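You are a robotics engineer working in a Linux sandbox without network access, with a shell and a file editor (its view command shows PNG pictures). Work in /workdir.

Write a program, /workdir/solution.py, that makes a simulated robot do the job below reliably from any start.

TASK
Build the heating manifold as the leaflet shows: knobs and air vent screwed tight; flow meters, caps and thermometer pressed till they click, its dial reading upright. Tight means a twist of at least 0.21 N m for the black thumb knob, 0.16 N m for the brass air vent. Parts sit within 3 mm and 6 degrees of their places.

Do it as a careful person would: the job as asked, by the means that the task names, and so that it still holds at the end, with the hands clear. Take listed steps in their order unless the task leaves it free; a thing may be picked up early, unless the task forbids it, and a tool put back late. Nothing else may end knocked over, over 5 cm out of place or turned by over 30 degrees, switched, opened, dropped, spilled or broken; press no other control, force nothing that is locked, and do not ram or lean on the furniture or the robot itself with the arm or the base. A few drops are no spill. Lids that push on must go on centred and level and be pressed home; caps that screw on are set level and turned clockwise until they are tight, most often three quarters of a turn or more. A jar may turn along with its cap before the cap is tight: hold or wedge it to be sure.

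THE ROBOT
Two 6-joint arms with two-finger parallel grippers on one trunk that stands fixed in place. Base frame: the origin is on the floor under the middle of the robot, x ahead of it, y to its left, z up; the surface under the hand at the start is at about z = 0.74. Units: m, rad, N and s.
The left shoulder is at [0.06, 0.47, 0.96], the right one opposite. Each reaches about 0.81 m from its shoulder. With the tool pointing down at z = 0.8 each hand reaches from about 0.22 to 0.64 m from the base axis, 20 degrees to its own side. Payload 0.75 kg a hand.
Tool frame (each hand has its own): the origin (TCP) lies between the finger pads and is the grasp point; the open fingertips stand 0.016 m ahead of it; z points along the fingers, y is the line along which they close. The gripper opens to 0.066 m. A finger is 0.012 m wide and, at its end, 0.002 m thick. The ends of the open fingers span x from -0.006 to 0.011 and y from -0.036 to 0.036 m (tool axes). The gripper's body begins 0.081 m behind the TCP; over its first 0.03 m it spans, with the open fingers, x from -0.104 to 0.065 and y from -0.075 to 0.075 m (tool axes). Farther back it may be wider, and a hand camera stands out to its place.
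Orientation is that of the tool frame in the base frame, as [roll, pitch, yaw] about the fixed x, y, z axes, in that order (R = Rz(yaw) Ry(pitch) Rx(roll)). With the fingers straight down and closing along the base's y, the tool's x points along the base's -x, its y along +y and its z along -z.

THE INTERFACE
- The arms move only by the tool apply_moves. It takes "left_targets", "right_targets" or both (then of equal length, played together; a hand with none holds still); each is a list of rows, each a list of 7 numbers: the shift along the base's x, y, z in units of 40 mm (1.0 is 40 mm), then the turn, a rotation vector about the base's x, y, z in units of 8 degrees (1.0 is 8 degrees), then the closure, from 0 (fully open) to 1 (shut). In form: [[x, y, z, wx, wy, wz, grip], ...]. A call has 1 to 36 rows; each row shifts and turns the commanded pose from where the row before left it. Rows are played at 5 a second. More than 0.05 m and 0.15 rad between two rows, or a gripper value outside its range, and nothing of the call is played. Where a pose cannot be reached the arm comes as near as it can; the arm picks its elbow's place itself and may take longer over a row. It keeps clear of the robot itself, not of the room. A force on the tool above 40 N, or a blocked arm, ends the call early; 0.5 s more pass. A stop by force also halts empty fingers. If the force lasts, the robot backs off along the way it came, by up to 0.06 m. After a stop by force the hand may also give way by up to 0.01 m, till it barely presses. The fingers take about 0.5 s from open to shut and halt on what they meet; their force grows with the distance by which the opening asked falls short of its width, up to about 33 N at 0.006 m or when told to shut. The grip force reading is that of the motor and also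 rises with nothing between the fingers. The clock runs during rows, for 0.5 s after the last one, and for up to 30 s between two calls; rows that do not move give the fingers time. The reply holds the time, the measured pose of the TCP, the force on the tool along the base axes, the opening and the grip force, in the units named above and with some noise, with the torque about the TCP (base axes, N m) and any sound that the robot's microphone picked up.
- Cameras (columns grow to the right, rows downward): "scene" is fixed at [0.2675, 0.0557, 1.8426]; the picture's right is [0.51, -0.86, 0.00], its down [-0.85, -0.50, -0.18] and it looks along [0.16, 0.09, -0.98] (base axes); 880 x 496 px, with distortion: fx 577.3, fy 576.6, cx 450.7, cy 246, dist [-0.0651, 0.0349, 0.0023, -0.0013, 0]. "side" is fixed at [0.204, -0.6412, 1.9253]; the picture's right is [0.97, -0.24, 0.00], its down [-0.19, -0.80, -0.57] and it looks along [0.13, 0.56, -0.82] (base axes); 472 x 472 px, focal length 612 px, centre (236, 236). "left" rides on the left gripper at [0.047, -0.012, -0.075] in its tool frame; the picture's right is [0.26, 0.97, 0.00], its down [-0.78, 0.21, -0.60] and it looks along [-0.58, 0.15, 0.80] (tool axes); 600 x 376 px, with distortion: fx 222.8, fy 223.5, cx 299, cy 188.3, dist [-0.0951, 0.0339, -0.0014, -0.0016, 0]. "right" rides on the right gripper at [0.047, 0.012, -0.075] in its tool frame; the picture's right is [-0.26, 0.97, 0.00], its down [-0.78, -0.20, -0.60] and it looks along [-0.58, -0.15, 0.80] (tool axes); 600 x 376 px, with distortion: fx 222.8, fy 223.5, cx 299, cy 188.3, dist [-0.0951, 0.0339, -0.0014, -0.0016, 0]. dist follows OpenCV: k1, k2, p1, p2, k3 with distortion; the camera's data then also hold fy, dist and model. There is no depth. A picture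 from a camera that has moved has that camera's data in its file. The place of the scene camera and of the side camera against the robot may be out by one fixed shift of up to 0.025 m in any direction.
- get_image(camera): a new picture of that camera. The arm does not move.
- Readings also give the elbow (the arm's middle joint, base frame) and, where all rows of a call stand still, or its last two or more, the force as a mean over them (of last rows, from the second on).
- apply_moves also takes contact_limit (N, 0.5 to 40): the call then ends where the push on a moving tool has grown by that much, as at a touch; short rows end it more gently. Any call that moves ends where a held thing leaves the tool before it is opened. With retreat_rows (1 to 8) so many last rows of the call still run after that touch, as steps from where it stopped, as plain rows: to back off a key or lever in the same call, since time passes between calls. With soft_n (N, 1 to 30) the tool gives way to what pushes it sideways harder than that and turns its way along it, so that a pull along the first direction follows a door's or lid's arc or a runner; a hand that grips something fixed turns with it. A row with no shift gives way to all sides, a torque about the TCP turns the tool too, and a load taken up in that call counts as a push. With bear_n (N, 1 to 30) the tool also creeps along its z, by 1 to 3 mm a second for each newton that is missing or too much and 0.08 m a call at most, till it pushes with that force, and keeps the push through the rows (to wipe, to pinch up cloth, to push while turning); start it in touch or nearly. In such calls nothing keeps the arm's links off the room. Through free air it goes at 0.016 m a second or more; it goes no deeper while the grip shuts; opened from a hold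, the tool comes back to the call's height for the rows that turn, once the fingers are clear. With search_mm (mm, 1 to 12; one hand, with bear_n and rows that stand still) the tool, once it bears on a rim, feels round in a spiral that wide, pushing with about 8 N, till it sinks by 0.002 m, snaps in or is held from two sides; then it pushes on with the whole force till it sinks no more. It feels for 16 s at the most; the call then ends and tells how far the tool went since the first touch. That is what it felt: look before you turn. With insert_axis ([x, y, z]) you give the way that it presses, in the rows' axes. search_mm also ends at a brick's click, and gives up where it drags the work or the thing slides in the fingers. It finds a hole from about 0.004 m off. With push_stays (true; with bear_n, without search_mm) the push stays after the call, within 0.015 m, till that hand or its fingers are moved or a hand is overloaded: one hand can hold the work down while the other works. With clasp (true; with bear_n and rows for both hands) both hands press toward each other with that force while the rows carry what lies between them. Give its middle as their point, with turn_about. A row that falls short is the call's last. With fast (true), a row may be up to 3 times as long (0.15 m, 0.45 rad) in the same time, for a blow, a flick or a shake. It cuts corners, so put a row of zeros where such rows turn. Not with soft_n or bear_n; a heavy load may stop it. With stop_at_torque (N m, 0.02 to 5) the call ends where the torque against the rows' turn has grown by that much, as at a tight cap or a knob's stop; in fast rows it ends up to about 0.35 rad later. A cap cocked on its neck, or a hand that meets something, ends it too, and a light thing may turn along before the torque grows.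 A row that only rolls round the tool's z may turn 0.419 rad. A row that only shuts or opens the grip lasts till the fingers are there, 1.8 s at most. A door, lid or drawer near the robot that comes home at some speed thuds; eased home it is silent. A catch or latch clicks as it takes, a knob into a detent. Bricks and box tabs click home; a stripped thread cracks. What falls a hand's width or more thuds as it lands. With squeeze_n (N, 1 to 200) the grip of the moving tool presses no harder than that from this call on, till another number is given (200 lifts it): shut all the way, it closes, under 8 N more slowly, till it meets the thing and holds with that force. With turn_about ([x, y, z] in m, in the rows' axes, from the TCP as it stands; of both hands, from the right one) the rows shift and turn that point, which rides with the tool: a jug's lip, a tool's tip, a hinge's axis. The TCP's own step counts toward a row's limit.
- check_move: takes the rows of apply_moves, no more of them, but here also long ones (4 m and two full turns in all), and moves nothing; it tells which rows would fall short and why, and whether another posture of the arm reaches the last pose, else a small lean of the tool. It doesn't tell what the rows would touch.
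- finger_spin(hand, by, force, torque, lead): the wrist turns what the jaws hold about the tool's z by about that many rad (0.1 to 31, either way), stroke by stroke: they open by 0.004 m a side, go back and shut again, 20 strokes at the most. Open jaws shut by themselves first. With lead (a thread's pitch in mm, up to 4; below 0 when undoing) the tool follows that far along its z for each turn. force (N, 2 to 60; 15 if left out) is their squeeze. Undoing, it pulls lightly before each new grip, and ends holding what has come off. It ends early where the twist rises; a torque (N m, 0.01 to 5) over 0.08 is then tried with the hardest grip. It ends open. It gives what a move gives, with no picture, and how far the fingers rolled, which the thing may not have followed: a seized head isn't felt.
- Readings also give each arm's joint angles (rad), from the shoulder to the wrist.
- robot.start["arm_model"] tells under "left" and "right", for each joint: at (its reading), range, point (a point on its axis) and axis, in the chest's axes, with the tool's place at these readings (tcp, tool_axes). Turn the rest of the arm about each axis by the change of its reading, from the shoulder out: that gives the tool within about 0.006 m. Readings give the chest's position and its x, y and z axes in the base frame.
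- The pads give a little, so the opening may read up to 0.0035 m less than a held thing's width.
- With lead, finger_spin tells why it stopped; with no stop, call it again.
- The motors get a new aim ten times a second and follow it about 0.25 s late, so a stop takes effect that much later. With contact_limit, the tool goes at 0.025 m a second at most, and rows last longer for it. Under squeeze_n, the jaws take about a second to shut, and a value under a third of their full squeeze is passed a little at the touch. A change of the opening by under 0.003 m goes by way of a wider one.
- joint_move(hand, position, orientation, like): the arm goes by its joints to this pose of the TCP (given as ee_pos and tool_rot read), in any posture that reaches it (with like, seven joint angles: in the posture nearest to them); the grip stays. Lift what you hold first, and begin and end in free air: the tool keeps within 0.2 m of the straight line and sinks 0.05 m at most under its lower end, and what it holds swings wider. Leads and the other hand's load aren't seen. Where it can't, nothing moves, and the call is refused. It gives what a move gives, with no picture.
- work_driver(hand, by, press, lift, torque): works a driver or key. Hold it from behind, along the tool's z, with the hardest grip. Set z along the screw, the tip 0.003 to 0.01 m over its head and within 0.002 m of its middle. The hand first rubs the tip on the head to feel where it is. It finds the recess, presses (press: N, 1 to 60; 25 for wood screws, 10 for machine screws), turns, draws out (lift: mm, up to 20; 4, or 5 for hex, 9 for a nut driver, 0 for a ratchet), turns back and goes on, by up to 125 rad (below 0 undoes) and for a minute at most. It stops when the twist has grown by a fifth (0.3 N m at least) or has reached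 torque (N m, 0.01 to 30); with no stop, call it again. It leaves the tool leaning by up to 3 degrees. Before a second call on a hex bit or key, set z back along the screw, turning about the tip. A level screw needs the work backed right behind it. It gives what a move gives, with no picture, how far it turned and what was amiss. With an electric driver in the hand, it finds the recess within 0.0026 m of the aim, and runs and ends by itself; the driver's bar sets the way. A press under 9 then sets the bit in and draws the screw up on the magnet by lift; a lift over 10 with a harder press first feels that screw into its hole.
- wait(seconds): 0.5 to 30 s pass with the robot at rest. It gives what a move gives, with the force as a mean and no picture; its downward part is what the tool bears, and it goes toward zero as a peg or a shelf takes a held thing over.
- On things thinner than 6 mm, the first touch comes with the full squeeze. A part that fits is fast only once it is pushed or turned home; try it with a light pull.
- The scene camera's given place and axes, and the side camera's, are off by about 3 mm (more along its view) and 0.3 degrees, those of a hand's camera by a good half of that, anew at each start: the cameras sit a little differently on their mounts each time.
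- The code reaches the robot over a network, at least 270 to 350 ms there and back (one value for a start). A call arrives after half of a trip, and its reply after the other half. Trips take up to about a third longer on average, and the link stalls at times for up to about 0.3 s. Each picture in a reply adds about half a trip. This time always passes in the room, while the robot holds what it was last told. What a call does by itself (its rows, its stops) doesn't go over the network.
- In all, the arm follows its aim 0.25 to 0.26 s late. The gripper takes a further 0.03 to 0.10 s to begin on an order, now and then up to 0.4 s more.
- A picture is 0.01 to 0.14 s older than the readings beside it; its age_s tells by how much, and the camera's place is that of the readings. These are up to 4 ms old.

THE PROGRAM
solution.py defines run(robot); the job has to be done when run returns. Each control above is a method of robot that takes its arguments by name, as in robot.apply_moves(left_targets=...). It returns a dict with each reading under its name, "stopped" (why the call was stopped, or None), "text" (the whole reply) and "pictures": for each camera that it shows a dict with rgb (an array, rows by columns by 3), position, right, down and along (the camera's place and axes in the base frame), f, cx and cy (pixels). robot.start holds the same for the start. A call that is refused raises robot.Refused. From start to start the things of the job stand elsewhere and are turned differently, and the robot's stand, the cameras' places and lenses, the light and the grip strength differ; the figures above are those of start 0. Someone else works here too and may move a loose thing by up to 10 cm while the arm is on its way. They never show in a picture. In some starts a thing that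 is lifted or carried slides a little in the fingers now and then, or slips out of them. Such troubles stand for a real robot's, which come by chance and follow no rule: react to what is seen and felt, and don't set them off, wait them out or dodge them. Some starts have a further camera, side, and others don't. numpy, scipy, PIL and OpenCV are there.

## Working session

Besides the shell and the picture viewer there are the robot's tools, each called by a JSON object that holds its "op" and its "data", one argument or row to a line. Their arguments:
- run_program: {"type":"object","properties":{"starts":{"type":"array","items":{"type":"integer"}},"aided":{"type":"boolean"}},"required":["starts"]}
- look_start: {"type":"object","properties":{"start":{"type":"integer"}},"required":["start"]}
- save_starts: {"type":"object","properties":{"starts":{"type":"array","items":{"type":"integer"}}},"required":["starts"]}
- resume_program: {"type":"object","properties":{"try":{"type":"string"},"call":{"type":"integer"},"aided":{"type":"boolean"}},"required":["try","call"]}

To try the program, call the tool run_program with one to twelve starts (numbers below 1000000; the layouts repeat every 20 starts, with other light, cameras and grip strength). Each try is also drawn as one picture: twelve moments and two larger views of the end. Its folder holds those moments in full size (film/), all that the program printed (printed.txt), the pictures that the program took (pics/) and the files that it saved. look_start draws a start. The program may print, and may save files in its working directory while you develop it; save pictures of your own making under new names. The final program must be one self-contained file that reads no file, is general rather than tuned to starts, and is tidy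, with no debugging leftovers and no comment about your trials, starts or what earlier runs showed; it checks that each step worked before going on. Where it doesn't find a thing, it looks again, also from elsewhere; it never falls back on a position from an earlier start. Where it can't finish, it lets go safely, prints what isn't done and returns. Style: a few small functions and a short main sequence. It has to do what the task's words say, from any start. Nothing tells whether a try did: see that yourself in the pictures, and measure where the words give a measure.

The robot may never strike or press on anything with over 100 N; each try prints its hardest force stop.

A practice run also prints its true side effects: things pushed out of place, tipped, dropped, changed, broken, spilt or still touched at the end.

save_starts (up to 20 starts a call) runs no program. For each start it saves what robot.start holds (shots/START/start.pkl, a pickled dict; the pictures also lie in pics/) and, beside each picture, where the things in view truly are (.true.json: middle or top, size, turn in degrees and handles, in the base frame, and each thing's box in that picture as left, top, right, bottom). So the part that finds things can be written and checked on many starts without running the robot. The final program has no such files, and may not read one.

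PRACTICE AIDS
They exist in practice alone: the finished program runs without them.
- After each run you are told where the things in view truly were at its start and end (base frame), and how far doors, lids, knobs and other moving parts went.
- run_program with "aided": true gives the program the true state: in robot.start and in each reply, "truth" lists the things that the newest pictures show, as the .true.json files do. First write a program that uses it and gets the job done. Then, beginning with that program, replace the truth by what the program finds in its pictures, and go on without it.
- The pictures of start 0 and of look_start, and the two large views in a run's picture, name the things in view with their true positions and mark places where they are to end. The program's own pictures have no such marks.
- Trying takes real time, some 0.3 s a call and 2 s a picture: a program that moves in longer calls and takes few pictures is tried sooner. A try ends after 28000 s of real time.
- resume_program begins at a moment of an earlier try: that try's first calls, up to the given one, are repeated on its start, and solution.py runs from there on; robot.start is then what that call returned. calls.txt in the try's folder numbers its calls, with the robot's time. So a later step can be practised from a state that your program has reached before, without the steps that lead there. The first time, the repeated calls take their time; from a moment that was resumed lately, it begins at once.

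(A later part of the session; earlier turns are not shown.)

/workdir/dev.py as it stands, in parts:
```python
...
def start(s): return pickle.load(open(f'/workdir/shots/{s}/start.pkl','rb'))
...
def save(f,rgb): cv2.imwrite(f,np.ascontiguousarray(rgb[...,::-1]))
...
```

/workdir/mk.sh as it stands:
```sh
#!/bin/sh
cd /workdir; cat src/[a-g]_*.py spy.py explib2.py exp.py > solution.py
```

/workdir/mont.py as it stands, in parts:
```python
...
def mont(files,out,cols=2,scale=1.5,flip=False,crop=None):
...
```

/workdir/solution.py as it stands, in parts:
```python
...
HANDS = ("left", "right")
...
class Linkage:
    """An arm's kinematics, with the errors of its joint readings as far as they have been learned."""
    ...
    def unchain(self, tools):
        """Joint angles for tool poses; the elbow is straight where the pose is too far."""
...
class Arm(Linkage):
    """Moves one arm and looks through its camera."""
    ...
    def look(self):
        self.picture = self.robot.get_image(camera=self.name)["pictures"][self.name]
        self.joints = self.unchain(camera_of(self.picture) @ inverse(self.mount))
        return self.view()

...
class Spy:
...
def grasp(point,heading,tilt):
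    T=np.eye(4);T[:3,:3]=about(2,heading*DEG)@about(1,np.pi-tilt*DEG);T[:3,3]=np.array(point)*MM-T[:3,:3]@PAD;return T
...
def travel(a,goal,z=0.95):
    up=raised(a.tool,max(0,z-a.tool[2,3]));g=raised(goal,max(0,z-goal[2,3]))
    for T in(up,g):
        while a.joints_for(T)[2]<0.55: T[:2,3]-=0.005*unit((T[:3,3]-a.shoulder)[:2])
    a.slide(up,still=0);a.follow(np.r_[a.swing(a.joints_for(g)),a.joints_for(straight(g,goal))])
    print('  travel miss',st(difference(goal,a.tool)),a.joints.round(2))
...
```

View /workdir/v/a.png

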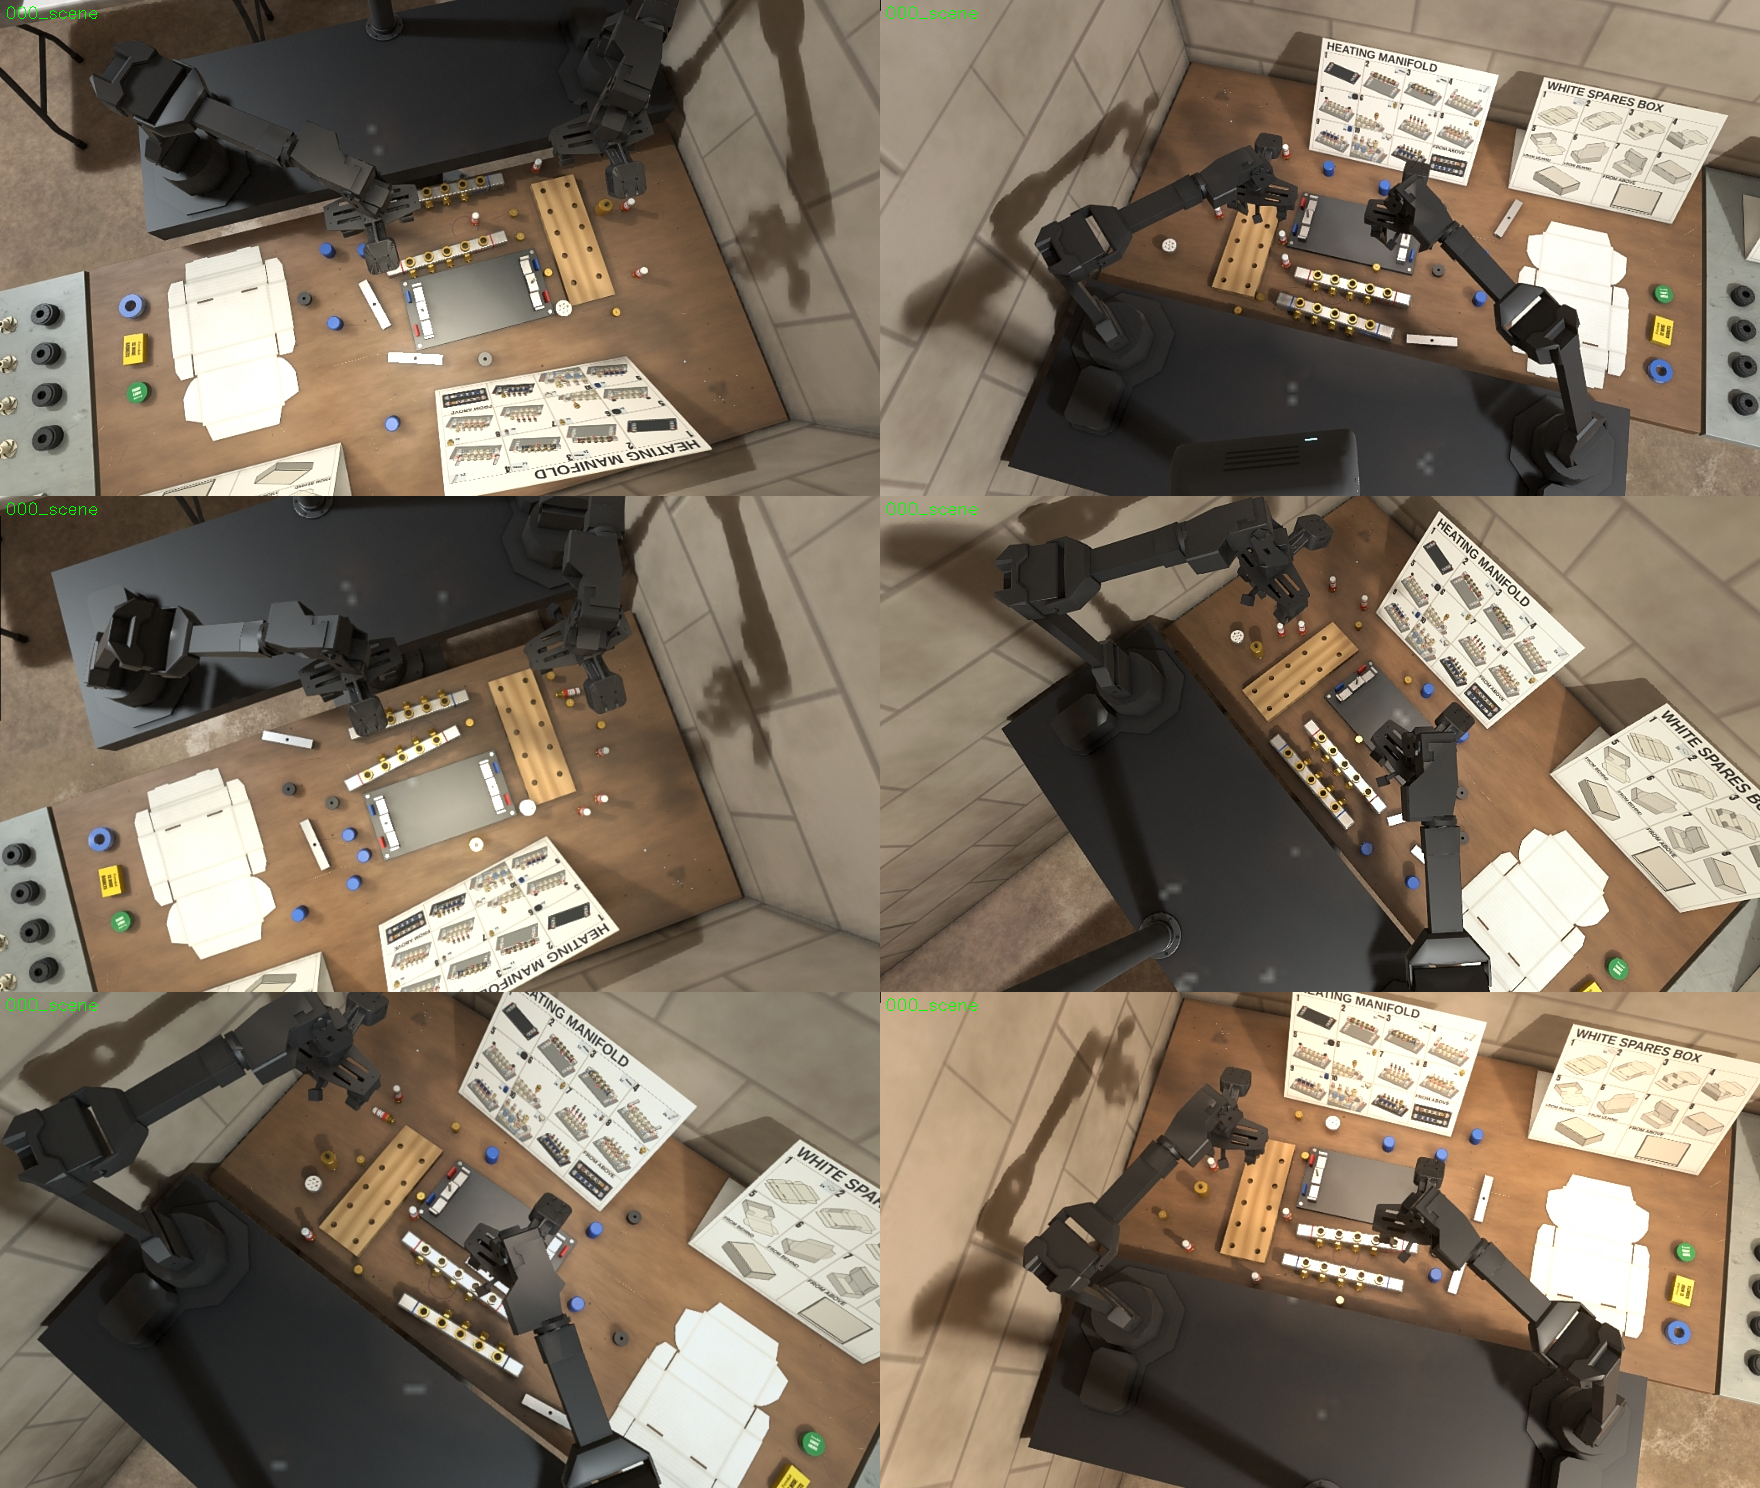

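View /workdir/v/b.png

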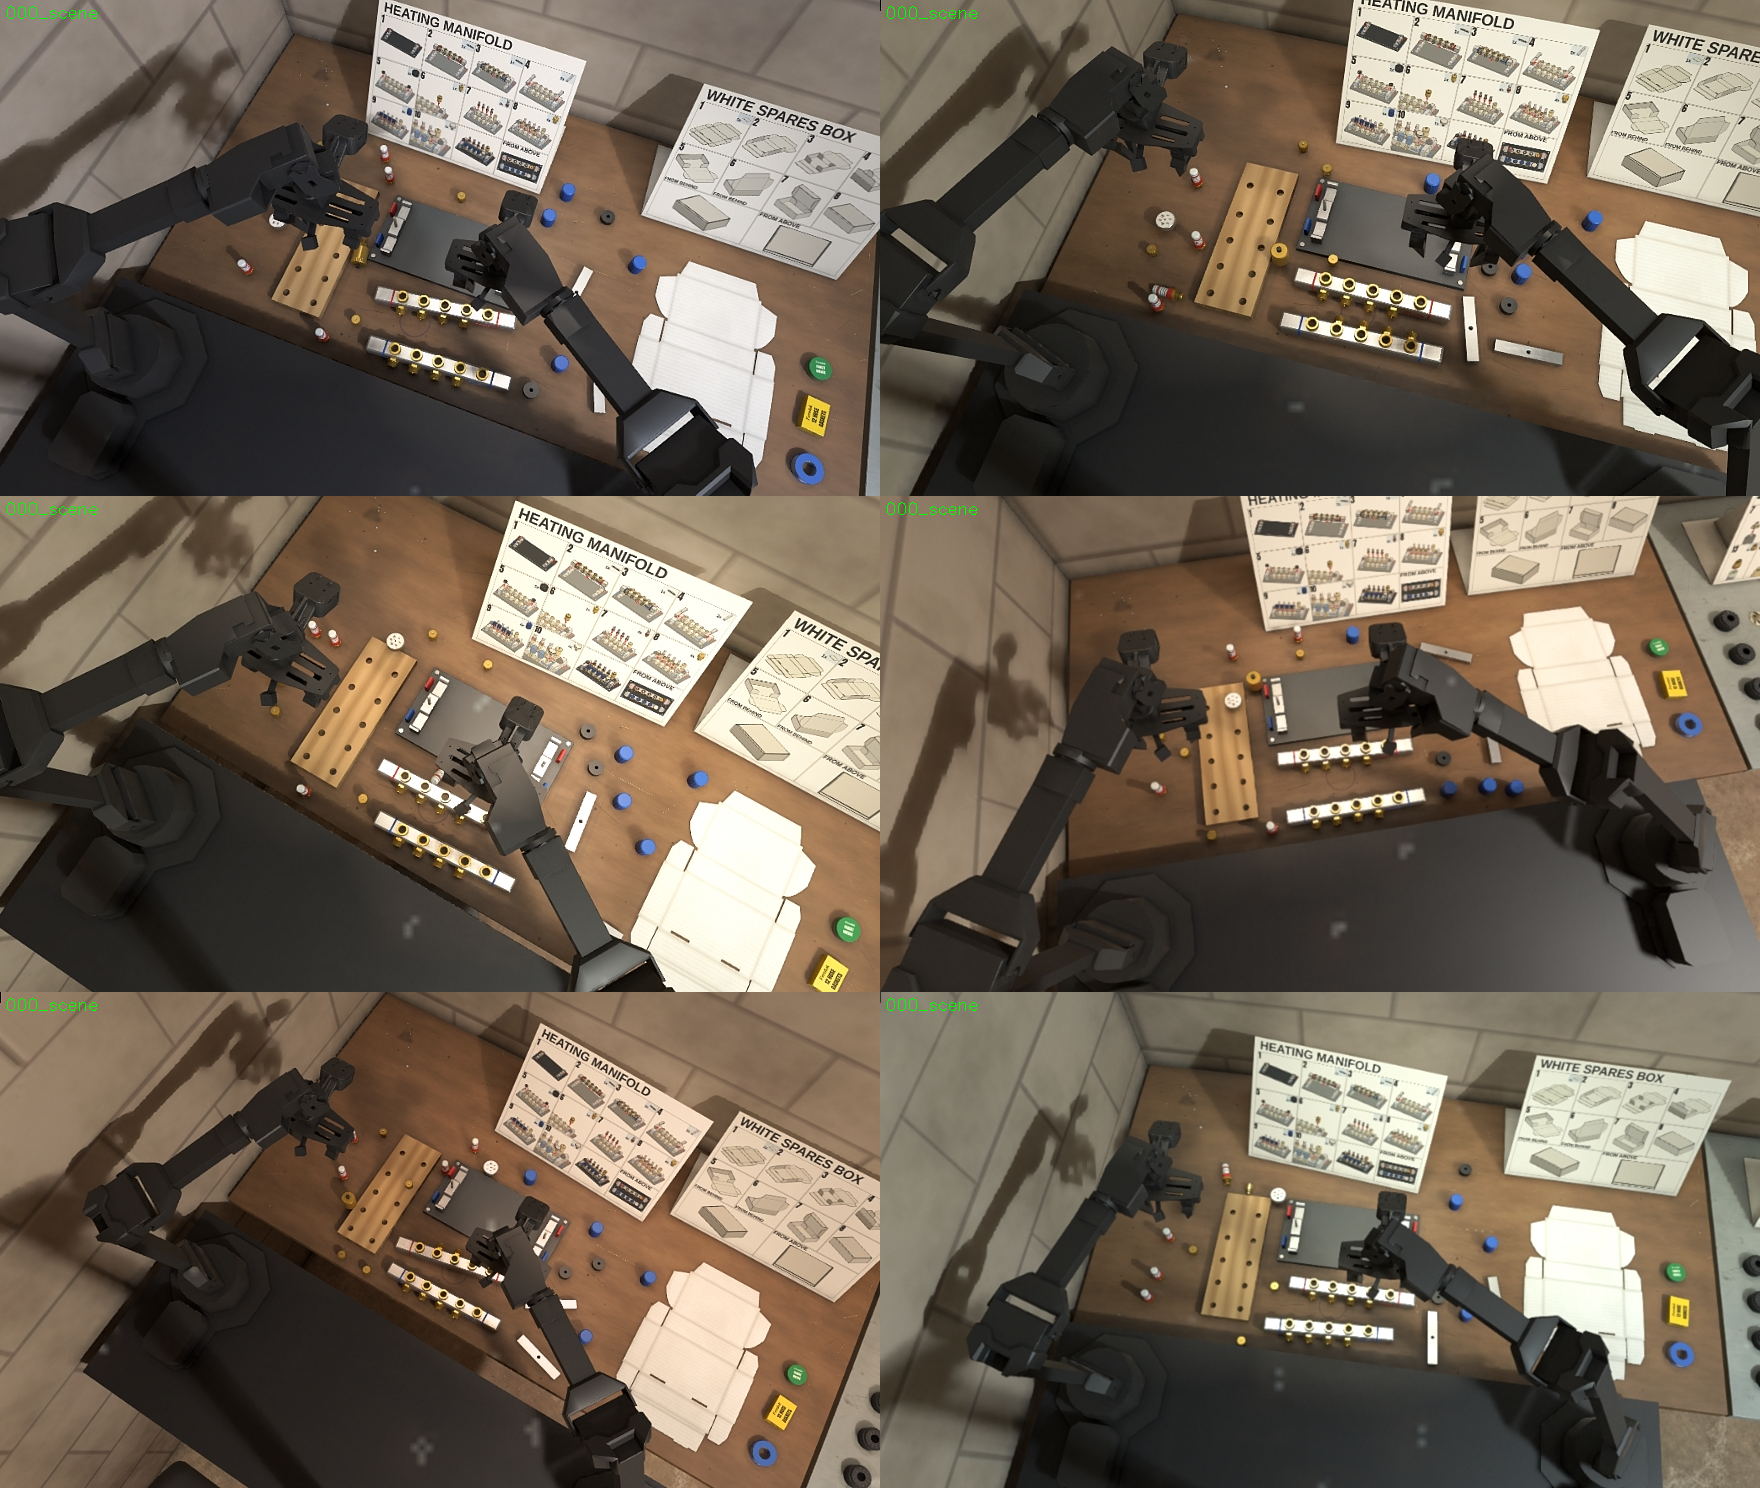

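```bash
cd /workdir && cp exp.py exp_019.py && cat > exp.py <<'E'
TOUR={'left':[(270,420,890,0,-5),(500,420,890,0,0),(380,220,900,-40,15),(470,230,880,-90,20),(370,130,880,-5,10),(280,220,890,-60,0)],
      'right':[(280,-200,890,20,-5),(520,-220,890,10,8),(380,-50,900,50,15),(440,-90,880,85,15),(350,-30,880,10,20)]}
def park(a): travel(a,grasp((10,-a.side*230,1000),a.side*101,0),1.0)
def run(robot):
    robot=Spy(robot)
    import builtins;p=builtins.print
    try:
        builtins.print=lambda *a,**k:p(*a,**k) if '[' in str(a[0]) else None
        L=Arm(robot,'left');R=Arm(robot,'right');park(R);park(L)
        for c in robot.start['pictures']:
            if c in('scene','side'): robot.get_image(camera=c)
        for a in(L,R):
            for x,y,z,h,t in TOUR[a.name]: travel(a,grasp((x,y,z),h,t),0.9);a.look()
            park(a)
        robot.get_image(camera='scene')
    finally: robot.save()
E
./mk.sh && cat > /tmp/a.py <<'E'
exec(open('solution.py').read())
from dev import start
s=start(0)
for h in HANDS:
    a=Linkage(s,h);print(h,a.side)
    for x,y,z,hh,t in TOUR[h]+[(10,-a.side*230,1000,a.side*101,0)]: print(a.unchain(grasp((x,y,z),hh,t)).round(2))
E
python3 - < /tmp/a.py
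```

```text
left -1.0
[ 0.21 -0.23  2.4   0.02  1.06  0.2 ]
[ 0.11  0.39  1.58 -0.    1.17  0.11]
[ 0.66  0.12  1.97  0.01  0.79 -0.05]
[ 0.4   0.42  1.61  0.38  1.   -1.36]
[ 0.88  0.38  1.64 -0.15  1.    0.87]
[ 0.85  0.07  2.05  0.    1.02 -0.2 ]
[ 1.78 -0.35  2.1  -0.    1.39  0.01]
right 1.0
[0.86 0.16 1.93 0.05 1.12 0.49]
[ 0.51  0.57  1.29 -0.05  1.15  0.36]
[ 0.92  0.49  1.41 -0.02  0.99  0.06]
[ 0.72  0.59  1.31  0.21  1.06 -0.85]
[ 1.09  0.54  1.41 -0.33  1.    1.07]
[ 1.78 -0.35  2.1  -0.    1.39  0.01]
```

{"op": "run_program", "data": {
  "starts": [101,103,105,107,110,111,112,113,116,102],
  "aided": true
}}

```text
start 101: the program ran to its end; ended at 90 s after 44 calls; force stops 0; side effects: none; picture: runs/020_start101/film.png
truly, at the start (base frame, m): red-banded supply bar middle [0.372, 0.01, 0.762], turned 92.0 degrees; blue-banded return bar middle [0.227, 0.042, 0.762], turned 88.0 degrees; clamp bridge middle [0.434, -0.172, 0.747], turned 106.0 degrees; clamp bridge middle [0.568, -0.112, 0.747], turned -17.0 degrees; brass valve insert middle [0.462, 0.216, 0.754], turned 87.0 degrees; brass valve insert middle [0.584, 0.334, 0.754], turned -177.0 degrees; brass valve insert middle [0.367, 0.18, 0.754], turned -12.0 degrees; brass valve insert middle [0.309, 0.182, 0.754], turned -111.0 degrees; black thumb knob middle [0.384, -0.319, 0.749], turned 87.0 degrees; black thumb knob middle [0.607, 0.031, 0.749], turned -157.0 degrees; flow meter middle [0.214, 0.266, 0.769], turned 23.0 degrees; blue valve cap middle [0.312, -0.167, 0.757], turned -35.0 degrees; flow meter middle [0.304, 0.091, 0.769], turned 135.0 degrees; blue valve cap middle [0.684, -0.187, 0.757], turned -162.0 degrees; flow meter middle [0.515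, 0.413, 0.769], turned -92.0 degrees; blue valve cap middle [0.454, -0.262, 0.757], turned -171.0 degrees
truly, at the end (base frame, m): red-banded supply bar middle [0.372, 0.01, 0.762], turned 92.0 degrees; blue-banded return bar middle [0.227, 0.042, 0.762], turned 88.0 degrees; clamp bridge middle [0.434, -0.172, 0.747], turned 106.0 degrees; clamp bridge middle [0.568, -0.112, 0.747], turned -17.0 degrees; brass valve insert middle [0.462, 0.216, 0.754], turned 87.0 degrees; brass valve insert middle [0.584, 0.334, 0.754], turned -177.0 degrees; brass valve insert middle [0.367, 0.18, 0.754], turned -12.0 degrees; brass valve insert middle [0.309, 0.182, 0.754], turned -111.0 degrees; black thumb knob middle [0.384, -0.319, 0.749], turned 87.0 degrees; black thumb knob middle [0.607, 0.031, 0.749], turned -157.0 degrees; flow meter middle [0.214, 0.266, 0.769], turned 23.0 degrees; blue valve cap middle [0.312, -0.167, 0.757], turned -35.0 degrees; flow meter middle [0.304, 0.091, 0.769], turned 135.0 degrees; blue valve cap middle [0.684, -0.187, 0.757], turned -162.0 degrees; flow meter middle [0.515, 0.413, 0.769], turned -92.0 degrees; blue valve cap middle [0.454, -0.262, 0.757], turned -171.0 degrees

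start 103: the program ran to its end; ended at 93 s after 44 calls; force stops 0; side effects: none; picture: runs/020_start103/film.png
truly, at the start (base frame, m): red-banded supply bar middle [0.394, 0.005, 0.762], turned -82.0 degrees; blue-banded return bar middle [0.306, 0.05, 0.762], turned -90.0 degrees; clamp bridge middle [0.276, -0.23, 0.747], turned -30.0 degrees; clamp bridge middle [0.52, -0.241, 0.747], turned 97.0 degrees; brass valve insert middle [0.405, 0.402, 0.754], turned 64.0 degrees; brass valve insert middle [0.332, 0.383, 0.754], turned -138.0 degrees; brass valve insert middle [0.374, 0.172, 0.754], turned 180.0 degrees; brass valve insert middle [0.475, 0.452, 0.754], turned 6.0 degrees; black thumb knob middle [0.445, -0.176, 0.749], turned -81.0 degrees; black thumb knob middle [0.384, -0.259, 0.749], turned 173.0 degrees; flow meter middle [0.38, 0.409, 0.75], turned -14.0 degrees; blue valve cap middle [0.626, -0.181, 0.757], turned -179.0 degrees; flow meter middle [0.532, 0.43, 0.769], turned -173.0 degrees; blue valve cap middle [0.577, -0.142, 0.757], turned 128.0 degrees; flow meter middle [0.643, 0.345, 0.769], turned 153.0 degrees; blue valve cap middle [0.524, -0.159, 0.757], turned -115.0 degrees
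truly, at the end (base frame, m): red-banded supply bar middle [0.394, 0.005, 0.762], turned -82.0 degrees; blue-banded return bar middle [0.306, 0.05, 0.762], turned -90.0 degrees; clamp bridge middle [0.276, -0.23, 0.747], turned -30.0 degrees; clamp bridge middle [0.52, -0.241, 0.747], turned 97.0 degrees; brass valve insert middle [0.405, 0.402, 0.754], turned 64.0 degrees; brass valve insert middle [0.332, 0.383, 0.754], turned -138.0 degrees; brass valve insert middle [0.374, 0.172, 0.754], turned 180.0 degrees; brass valve insert middle [0.475, 0.452, 0.754], turned 6.0 degrees; black thumb knob middle [0.445, -0.176, 0.749], turned -81.0 degrees; black thumb knob middle [0.384, -0.259, 0.749], turned 173.0 degrees; flow meter middle [0.38, 0.409, 0.75], turned -14.0 degrees; blue valve cap middle [0.626, -0.181, 0.757], turned -179.0 degrees; flow meter middle [0.532, 0.43, 0.769], turned -173.0 degrees; blue valve cap middle [0.577, -0.142, 0.757], turned 128.0 degrees; flow meter middle [0.643, 0.345, 0.769], turned 153.0 degrees; blue valve cap middle [0.524, -0.159, 0.757], turned -115.0 degrees

start 105: the program ran to its end; ended at 92 s after 44 calls; force stops 0; side effects: none; picture: runs/020_start105/film.png
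truly, at the start (base frame, m): red-banded supply bar middle [0.336, 0.05, 0.762], turned -90.0 degrees; blue-banded return bar middle [0.257, -0.023, 0.762], turned 96.0 degrees; clamp bridge middle [0.383, -0.002, 0.747], turned -2.0 degrees; clamp bridge middle [0.235, -0.253, 0.747], turned 8.0 degrees; brass valve insert middle [0.42, 0.372, 0.754], turned 102.0 degrees; brass valve insert middle [0.23, 0.221, 0.754], turned -21.0 degrees; brass valve insert middle [0.608, 0.254, 0.754], turned -49.0 degrees; brass valve insert middle [0.432, 0.216, 0.754], turned -96.0 degrees; black thumb knob middle [0.671, -0.175, 0.749], turned -138.0 degrees; black thumb knob middle [0.437, -0.287, 0.749], turned -67.0 degrees; flow meter middle [0.591, 0.404, 0.769], turned 95.0 degrees; blue valve cap middle [0.439, -0.176, 0.757], turned 142.0 degrees; flow meter middle [0.538, 0.404, 0.75], turned 2.0 degrees; blue valve cap middle [0.317, -0.255, 0.757], turned -176.0 degrees; flow meter middle [0.224, 0.35, 0.769], turned -68.0 degrees; blue valve cap middle [0.602, 0.151, 0.757], turned 69.0 degrees
truly, at the end (base frame, m): red-banded supply bar middle [0.336, 0.05, 0.762], turned -90.0 degrees; blue-banded return bar middle [0.257, -0.023, 0.762], turned 96.0 degrees; clamp bridge middle [0.383, -0.002, 0.747], turned -2.0 degrees; clamp bridge middle [0.235, -0.253, 0.747], turned 8.0 degrees; brass valve insert middle [0.42, 0.372, 0.754], turned 102.0 degrees; brass valve insert middle [0.23, 0.221, 0.754], turned -21.0 degrees; brass valve insert middle [0.608, 0.254, 0.754], turned -49.0 degrees; brass valve insert middle [0.432, 0.216, 0.754], turned -96.0 degrees; black thumb knob middle [0.671, -0.175, 0.749], turned -138.0 degrees; black thumb knob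 middle [0.437, -0.287, 0.749], turned -67.0 degrees; flow meter middle [0.591, 0.404, 0.769], turned 95.0 degrees; blue valve cap middle [0.439, -0.176, 0.757], turned 142.0 degrees; flow meter middle [0.538, 0.404, 0.75], turned 2.0 degrees; blue valve cap middle [0.317, -0.255, 0.757], turned -176.0 degrees; flow meter middle [0.224, 0.35, 0.769], turned -68.0 degrees; blue valve cap middle [0.602, 0.151, 0.757], turned 69.0 degrees

start 107: the program ran to its end; ended at 87 s after 44 calls; force stops 0; side effects: none; picture: runs/020_start107/film.png
truly, at the start (base frame, m): red-banded supply bar middle [0.345, 0.017, 0.762], turned -82.0 degrees; blue-banded return bar middle [0.241, -0.008, 0.762], turned -86.0 degrees; clamp bridge middle [0.476, -0.214, 0.747], turned -101.0 degrees; clamp bridge middle [0.323, -0.3, 0.747], turned -73.0 degrees; brass valve insert middle [0.271, 0.172, 0.754], turned 29.0 degrees; brass valve insert middle [0.606, 0.409, 0.754], turned 110.0 degrees; brass valve insert middle [0.594, 0.073, 0.754], turned -20.0 degrees; brass valve insert middle [0.536, 0.377, 0.754], turned 16.0 degrees; black thumb knob middle [0.66, -0.233, 0.749], turned 109.0 degrees; black thumb knob middle [0.262, -0.186, 0.749], turned 58.0 degrees; flow meter middle [0.219, 0.218, 0.769], turned 98.0 degrees; blue valve cap middle [0.575, -0.315, 0.757], turned 44.0 degrees; flow meter middle [0.629, 0.263, 0.769], turned -68.0 degrees; blue valve cap middle [0.327, -0.222, 0.757], turned -132.0 degrees; flow meter middle [0.29, 0.422, 0.769], turned -170.0 degrees; blue valve cap middle [0.685, -0.136, 0.757], turned -21.0 degrees
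truly, at the end (base frame, m): red-banded supply bar middle [0.345, 0.017, 0.762], turned -82.0 degrees; blue-banded return bar middle [0.241, -0.008, 0.762], turned -86.0 degrees; clamp bridge middle [0.476, -0.214, 0.747], turned -101.0 degrees; clamp bridge middle [0.323, -0.3, 0.747], turned -73.0 degrees; brass valve insert middle [0.271, 0.172, 0.754], turned 29.0 degrees; brass valve insert middle [0.606, 0.409, 0.754], turned 110.0 degrees; brass valve insert middle [0.594, 0.073, 0.754], turned -20.0 degrees; brass valve insert middle [0.536, 0.377, 0.754], turned 16.0 degrees; black thumb knob middle [0.66, -0.233, 0.749], turned 109.0 degrees; black thumb knob middle [0.262, -0.186, 0.749], turned 58.0 degrees; flow meter middle [0.219, 0.218, 0.769], turned 98.0 degrees; blue valve cap middle [0.575, -0.315, 0.757], turned 44.0 degrees; flow meter middle [0.629, 0.263, 0.769], turned -68.0 degrees; blue valve cap middle [0.327, -0.222, 0.757], turned -132.0 degrees; flow meter middle [0.29, 0.422, 0.769], turned -170.0 degrees; blue valve cap middle [0.685, -0.136, 0.757], turned -21.0 degrees

start 110: the program ran to its end; ended at 91 s after 44 calls; force stops 0; side effects: none; picture: runs/020_start110/film.png
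truly, at the start (base frame, m): red-banded supply bar middle [0.336, 0.05, 0.762], turned -90.0 degrees; blue-banded return bar middle [0.269, 0.051, 0.762], turned 92.0 degrees; clamp bridge middle [0.312, -0.232, 0.747], turned 2.0 degrees; clamp bridge middle [0.329, -0.129, 0.747], turned 104.0 degrees; brass valve insert middle [0.389, 0.133, 0.754], turned -128.0 degrees; brass valve insert middle [0.324, 0.455, 0.754], turned 49.0 degrees; brass valve insert middle [0.57, 0.193, 0.754], turned 148.0 degrees; brass valve insert middle [0.61, 0.252, 0.754], turned 126.0 degrees; black thumb knob middle [0.386, -0.186, 0.749], turned 23.0 degrees; black thumb knob middle [0.45, -0.143, 0.749], turned 3.0 degrees; flow meter middle [0.481, 0.425, 0.769], turned 29.0 degrees; blue valve cap middle [0.592, -0.008, 0.757], turned -1.0 degrees; flow meter middle [0.228, 0.407, 0.769], turned 124.0 degrees; blue valve cap middle [0.592, -0.315, 0.757], turned -171.0 degrees; flow meter middle [0.257, 0.4, 0.75], turned 170.0 degrees; blue valve cap middle [0.45, -0.199, 0.757], turned -180.0 degrees
truly, at the end (base frame, m): red-banded supply bar middle [0.336, 0.05, 0.762], turned -90.0 degrees; blue-banded return bar middle [0.269, 0.051, 0.762], turned 92.0 degrees; clamp bridge middle [0.312, -0.232, 0.747], turned 2.0 degrees; clamp bridge middle [0.329, -0.129, 0.747], turned 104.0 degrees; brass valve insert middle [0.389, 0.133, 0.754], turned -128.0 degrees; brass valve insert middle [0.324, 0.455, 0.754], turned 49.0 degrees; brass valve insert middle [0.57, 0.193, 0.754], turned 148.0 degrees; brass valve insert middle [0.61, 0.252, 0.754], turned 126.0 degrees; black thumb knob middle [0.386, -0.186, 0.749], turned 23.0 degrees; black thumb knob middle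 [0.45, -0.143, 0.749], turned 3.0 degrees; flow meter middle [0.481, 0.425, 0.769], turned 29.0 degrees; blue valve cap middle [0.592, -0.008, 0.757], turned -1.0 degrees; flow meter middle [0.228, 0.407, 0.769], turned 124.0 degrees; blue valve cap middle [0.592, -0.315, 0.757], turned -171.0 degrees; flow meter middle [0.257, 0.4, 0.75], turned 170.0 degrees; blue valve cap middle [0.45, -0.199, 0.757], turned -180.0 degrees

start 111: the program ran to its end; ended at 88 s after 44 calls; force stops 0; side effects: none; picture: runs/020_start111/film.png
truly, at the start (base frame, m): red-banded supply bar middle [0.327, 0.055, 0.762], turned -88.0 degrees; blue-banded return bar middle [0.242, 0.008, 0.762], turned -87.0 degrees; clamp bridge middle [0.276, -0.286, 0.747], turned -4.0 degrees; clamp bridge middle [0.424, -0.185, 0.747], turned 95.0 degrees; brass valve insert middle [0.609, 0.243, 0.754], turned -178.0 degrees; brass valve insert middle [0.318, 0.427, 0.754], turned -57.0 degrees; brass valve insert middle [0.258, 0.187, 0.754], turned -58.0 degrees; brass valve insert middle [0.607, 0.116, 0.754], turned 60.0 degrees; black thumb knob middle [0.586, -0.118, 0.749], turned 112.0 degrees; black thumb knob middle [0.529, -0.164, 0.749], turned 84.0 degrees; flow meter middle [0.372, 0.087, 0.761], turned -18.0 degrees; blue valve cap middle [0.496, -0.235, 0.757], turned 173.0 degrees; flow meter middle [0.497, 0.451, 0.769], turned 35.0 degrees; blue valve cap middle [0.606, -0.343, 0.757], turned 152.0 degrees; flow meter middle [0.5, 0.406, 0.769], turned -128.0 degrees; blue valve cap middle [0.441, -0.31, 0.757], turned 124.0 degrees
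truly, at the end (base frame, m): red-banded supply bar middle [0.327, 0.055, 0.762], turned -88.0 degrees; blue-banded return bar middle [0.242, 0.008, 0.762], turned -87.0 degrees; clamp bridge middle [0.276, -0.286, 0.747], turned -4.0 degrees; clamp bridge middle [0.424, -0.185, 0.747], turned 95.0 degrees; brass valve insert middle [0.609, 0.243, 0.754], turned -178.0 degrees; brass valve insert middle [0.318, 0.427, 0.754], turned -57.0 degrees; brass valve insert middle [0.258, 0.187, 0.754], turned -58.0 degrees; brass valve insert middle [0.607, 0.116, 0.754], turned 60.0 degrees; black thumb knob middle [0.586, -0.118, 0.749], turned 112.0 degrees; black thumb knob middle [0.529, -0.164, 0.749], turned 84.0 degrees; flow meter middle [0.372, 0.087, 0.761], turned -18.0 degrees; blue valve cap middle [0.496, -0.235, 0.757], turned 173.0 degrees; flow meter middle [0.497, 0.451, 0.769], turned 35.0 degrees; blue valve cap middle [0.606, -0.343, 0.757], turned 152.0 degrees; flow meter middle [0.5, 0.406, 0.769], turned -128.0 degrees; blue valve cap middle [0.441, -0.31, 0.757], turned 124.0 degrees

start 112: the program ran to its end; ended at 92 s after 44 calls; force stops 0; side effects: none; picture: runs/020_start112/film.png
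truly, at the start (base frame, m): red-banded supply bar middle [0.347, 0.052, 0.762], turned -92.0 degrees; blue-banded return bar middle [0.233, 0.048, 0.762], turned -89.0 degrees; clamp bridge middle [0.552, -0.211, 0.747], turned -24.0 degrees; clamp bridge middle [0.344, -0.261, 0.747], turned 86.0 degrees; brass valve insert middle [0.451, 0.426, 0.754], turned 92.0 degrees; brass valve insert middle [0.406, 0.377, 0.754], turned 180.0 degrees; brass valve insert middle [0.594, 0.111, 0.754], turned -68.0 degrees; brass valve insert middle [0.228, 0.337, 0.754], turned 157.0 degrees; black thumb knob middle [0.311, -0.149, 0.749], turned 30.0 degrees; black thumb knob middle [0.391, -0.187, 0.749], turned -103.0 degrees; flow meter middle [0.614, 0.258, 0.769], turned -68.0 degrees; blue valve cap middle [0.239, -0.223, 0.757], turned -19.0 degrees; flow meter middle [0.336, 0.433, 0.769], turned 118.0 degrees; blue valve cap middle [0.245, -0.142, 0.757], turned 52.0 degrees; flow meter middle [0.223, 0.219, 0.769], turned 48.0 degrees; blue valve cap middle [0.226, -0.277, 0.757], turned 168.0 degrees
truly, at the end (base frame, m): red-banded supply bar middle [0.347, 0.052, 0.762], turned -92.0 degrees; blue-banded return bar middle [0.233, 0.048, 0.762], turned -89.0 degrees; clamp bridge middle [0.552, -0.211, 0.747], turned -24.0 degrees; clamp bridge middle [0.344, -0.261, 0.747], turned 86.0 degrees; brass valve insert middle [0.451, 0.426, 0.754], turned 92.0 degrees; brass valve insert middle [0.406, 0.377, 0.754], turned 180.0 degrees; brass valve insert middle [0.594, 0.111, 0.754], turned -68.0 degrees; brass valve insert middle [0.228, 0.337, 0.754], turned 157.0 degrees; black thumb knob middle [0.311, -0.149, 0.749], turned 30.0 degrees; black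 thumb knob middle [0.391, -0.187, 0.749], turned -103.0 degrees; flow meter middle [0.614, 0.258, 0.769], turned -68.0 degrees; blue valve cap middle [0.239, -0.223, 0.757], turned -19.0 degrees; flow meter middle [0.336, 0.433, 0.769], turned 118.0 degrees; blue valve cap middle [0.245, -0.142, 0.757], turned 52.0 degrees; flow meter middle [0.223, 0.219, 0.769], turned 48.0 degrees; blue valve cap middle [0.226, -0.277, 0.757], turned 168.0 degrees

start 113: the program ran to its end; ended at 85 s after 44 calls; force stops 0; side effects: none; picture: runs/020_start113/film.png
truly, at the start (base frame, m): red-banded supply bar middle [0.385, 0.078, 0.762], turned 102.0 degrees; blue-banded return bar middle [0.287, 0.055, 0.762], turned -88.0 degrees; clamp bridge middle [0.404, -0.159, 0.747], turned -149.0 degrees; clamp bridge middle [0.286, -0.192, 0.747], turned -17.0 degrees; brass valve insert middle [0.259, 0.305, 0.754], turned 137.0 degrees; brass valve insert middle [0.572, 0.395, 0.754], turned -13.0 degrees; brass valve insert middle [0.258, 0.236, 0.754], turned 28.0 degrees; brass valve insert middle [0.484, 0.265, 0.761], turned -90.0 degrees; black thumb knob middle [0.543, -0.209, 0.749], turned -85.0 degrees; black thumb knob middle [0.486, -0.152, 0.749], turned 71.0 degrees; flow meter middle [0.563, 0.213, 0.769], turned 56.0 degrees; blue valve cap middle [0.377, -0.258, 0.757], turned 107.0 degrees; flow meter middle [0.427, 0.414, 0.769], turned 71.0 degrees; blue valve cap middle [0.614, -0.166, 0.757], turned -152.0 degrees; flow meter middle [0.521, 0.448, 0.769], turned 6.0 degrees; blue valve cap middle [0.651, 0.029, 0.757], turned 52.0 degrees
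truly, at the end (base frame, m): red-banded supply bar middle [0.385, 0.078, 0.762], turned 102.0 degrees; blue-banded return bar middle [0.287, 0.055, 0.762], turned -88.0 degrees; clamp bridge middle [0.404, -0.159, 0.747], turned -149.0 degrees; clamp bridge middle [0.286, -0.192, 0.747], turned -17.0 degrees; brass valve insert middle [0.259, 0.305, 0.754], turned 137.0 degrees; brass valve insert middle [0.572, 0.395, 0.754], turned -13.0 degrees; brass valve insert middle [0.258, 0.236, 0.754], turned 28.0 degrees; brass valve insert middle [0.484, 0.265, 0.761], turned -90.0 degrees; black thumb knob middle [0.543, -0.209, 0.749], turned -85.0 degrees; black thumb knob middle [0.486, -0.152, 0.749], turned 71.0 degrees; flow meter middle [0.563, 0.213, 0.769], turned 56.0 degrees; blue valve cap middle [0.377, -0.258, 0.757], turned 107.0 degrees; flow meter middle [0.427, 0.414, 0.769], turned 71.0 degrees; blue valve cap middle [0.614, -0.166, 0.757], turned -152.0 degrees; flow meter middle [0.521, 0.448, 0.769], turned 6.0 degrees; blue valve cap middle [0.651, 0.029, 0.757], turned 52.0 degrees

start 116: the program ran to its end; ended at 91 s after 44 calls; force stops 0; side effects: none; picture: runs/020_start116/film.png
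truly, at the start (base frame, m): red-banded supply bar middle [0.337, 0.029, 0.762], turned -91.0 degrees; blue-banded return bar middle [0.246, 0.067, 0.762], turned -87.0 degrees; clamp bridge middle [0.367, -0.292, 0.747], turned -77.0 degrees; clamp bridge middle [0.268, -0.156, 0.747], turned 94.0 degrees; brass valve insert middle [0.333, 0.199, 0.754], turned -171.0 degrees; brass valve insert middle [0.203, 0.248, 0.754], turned 74.0 degrees; brass valve insert middle [0.568, 0.301, 0.749], turned 87.0 degrees; brass valve insert middle [0.393, 0.396, 0.754], turned -29.0 degrees; black thumb knob middle [0.688, -0.205, 0.749], turned 57.0 degrees; black thumb knob middle [0.359, -0.162, 0.749], turned -178.0 degrees; flow meter middle [0.323, 0.461, 0.769], turned 94.0 degrees; blue valve cap middle [0.596, -0.186, 0.757], turned 56.0 degrees; flow meter middle [0.597, 0.362, 0.75], turned -71.0 degrees; blue valve cap middle [0.329, -0.225, 0.757], turned 17.0 degrees; flow meter middle [0.27, 0.469, 0.769], turned -57.0 degrees; blue valve cap middle [0.42, -0.169, 0.757], turned 108.0 degrees
truly, at the end (base frame, m): red-banded supply bar middle [0.337, 0.029, 0.762], turned -91.0 degrees; blue-banded return bar middle [0.246, 0.067, 0.762], turned -87.0 degrees; clamp bridge middle [0.367, -0.292, 0.747], turned -77.0 degrees; clamp bridge middle [0.268, -0.156, 0.747], turned 94.0 degrees; brass valve insert middle [0.333, 0.199, 0.754], turned -171.0 degrees; brass valve insert middle [0.203, 0.248, 0.754], turned 74.0 degrees; brass valve insert middle [0.568, 0.301, 0.749], turned 87.0 degrees; brass valve insert middle [0.393, 0.396, 0.754], turned -29.0 degrees; black thumb knob middle [0.688, -0.205, 0.749], turned 57.0 degrees; black thumb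 knob middle [0.359, -0.162, 0.749], turned -178.0 degrees; flow meter middle [0.323, 0.461, 0.769], turned 94.0 degrees; blue valve cap middle [0.596, -0.186, 0.757], turned 56.0 degrees; flow meter middle [0.597, 0.362, 0.75], turned -71.0 degrees; blue valve cap middle [0.329, -0.225, 0.757], turned 17.0 degrees; flow meter middle [0.27, 0.469, 0.769], turned -57.0 degrees; blue valve cap middle [0.42, -0.169, 0.757], turned 108.0 degrees

start 102: the program ran to its end; ended at 91 s after 44 calls; force stops 0; side effects: none; picture: runs/020_start102/film.png
truly, at the start (base frame, m): red-banded supply bar middle [0.322, 0.026, 0.762], turned -91.0 degrees; blue-banded return bar middle [0.242, 0.049, 0.762], turned -94.0 degrees; clamp bridge middle [0.249, -0.18, 0.747], turned 10.0 degrees; clamp bridge middle [0.605, -0.311, 0.747], turned -111.0 degrees; brass valve insert middle [0.253, 0.228, 0.754], turned -71.0 degrees; brass valve insert middle [0.208, 0.268, 0.754], turned 51.0 degrees; brass valve insert middle [0.391, -0.019, 0.754], turned -132.0 degrees; brass valve insert middle [0.605, 0.33, 0.754], turned -6.0 degrees; black thumb knob middle [0.422, -0.164, 0.749], turned -26.0 degrees; black thumb knob middle [0.588, -0.142, 0.749], turned 99.0 degrees; flow meter middle [0.437, 0.39, 0.769], turned -171.0 degrees; blue valve cap middle [0.611, 0.008, 0.757], turned 142.0 degrees; flow meter middle [0.351, 0.194, 0.769], turned -91.0 degrees; blue valve cap middle [0.48, -0.261, 0.757], turned -117.0 degrees; flow meter middle [0.408, 0.217, 0.769], turned -159.0 degrees; blue valve cap middle [0.632, 0.159, 0.757], turned 14.0 degrees
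truly, at the end (base frame, m): red-banded supply bar middle [0.322, 0.026, 0.762], turned -91.0 degrees; blue-banded return bar middle [0.242, 0.049, 0.762], turned -94.0 degrees; clamp bridge middle [0.249, -0.18, 0.747], turned 10.0 degrees; clamp bridge middle [0.605, -0.311, 0.747], turned -111.0 degrees; brass valve insert middle [0.253, 0.228, 0.754], turned -71.0 degrees; brass valve insert middle [0.208, 0.268, 0.754], turned 51.0 degrees; brass valve insert middle [0.391, -0.019, 0.754], turned -132.0 degrees; brass valve insert middle [0.605, 0.33, 0.754], turned -6.0 degrees; black thumb knob middle [0.422, -0.164, 0.749], turned -26.0 degrees; black thumb knob middle [0.588, -0.142, 0.749], turned 99.0 degrees; flow meter middle [0.437, 0.39, 0.769], turned -171.0 degrees; blue valve cap middle [0.611, 0.008, 0.757], turned 142.0 degrees; flow meter middle [0.351, 0.194, 0.769], turned -91.0 degrees; blue valve cap middle [0.48, -0.261, 0.757], turned -117.0 degrees; flow meter middle [0.408, 0.217, 0.769], turned -159.0 degrees; blue valve cap middle [0.632, 0.159, 0.757], turned 14.0 degrees
```

```bash
cd /workdir
cp exp.py exp_020.py; cat runs/020_*/printed.txt | head -5; cat > sv.py <<'E'
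import pickle,glob
RUNS=[101,102,103,105,107,110,111,112,113,116]
def load(s):
    log=pickle.load(open(f'/workdir/runs/020_start{s}/log.pkl','rb'))
    return log[0][2],[(kw['camera'],r) for n,kw,r in log if n=='get_image']
E
cat > /tmp/a.py <<'E'
from sv import *;from mont import mont
s0,pics=load(110)
ims=[r['pictures'][c]['rgb'][...,::-1] for c,r in pics]
print([c for c,r in pics])
import cv2
hand=[im[::-1,::-1] for im,(c,r) in zip(ims,pics) if c in('left','right')]
mont(hand+[cv2.resize(ims[0],None,fx=.68,fy=.68,interpolation=cv2.INTER_AREA)],'v/a.png',3,1)
E
python3 - < /tmp/a.py
```

```text
['scene', 'side', 'left', 'left', 'left', 'left', 'left', 'left', 'right', 'right', 'right', 'right', 'right', 'scene']
```

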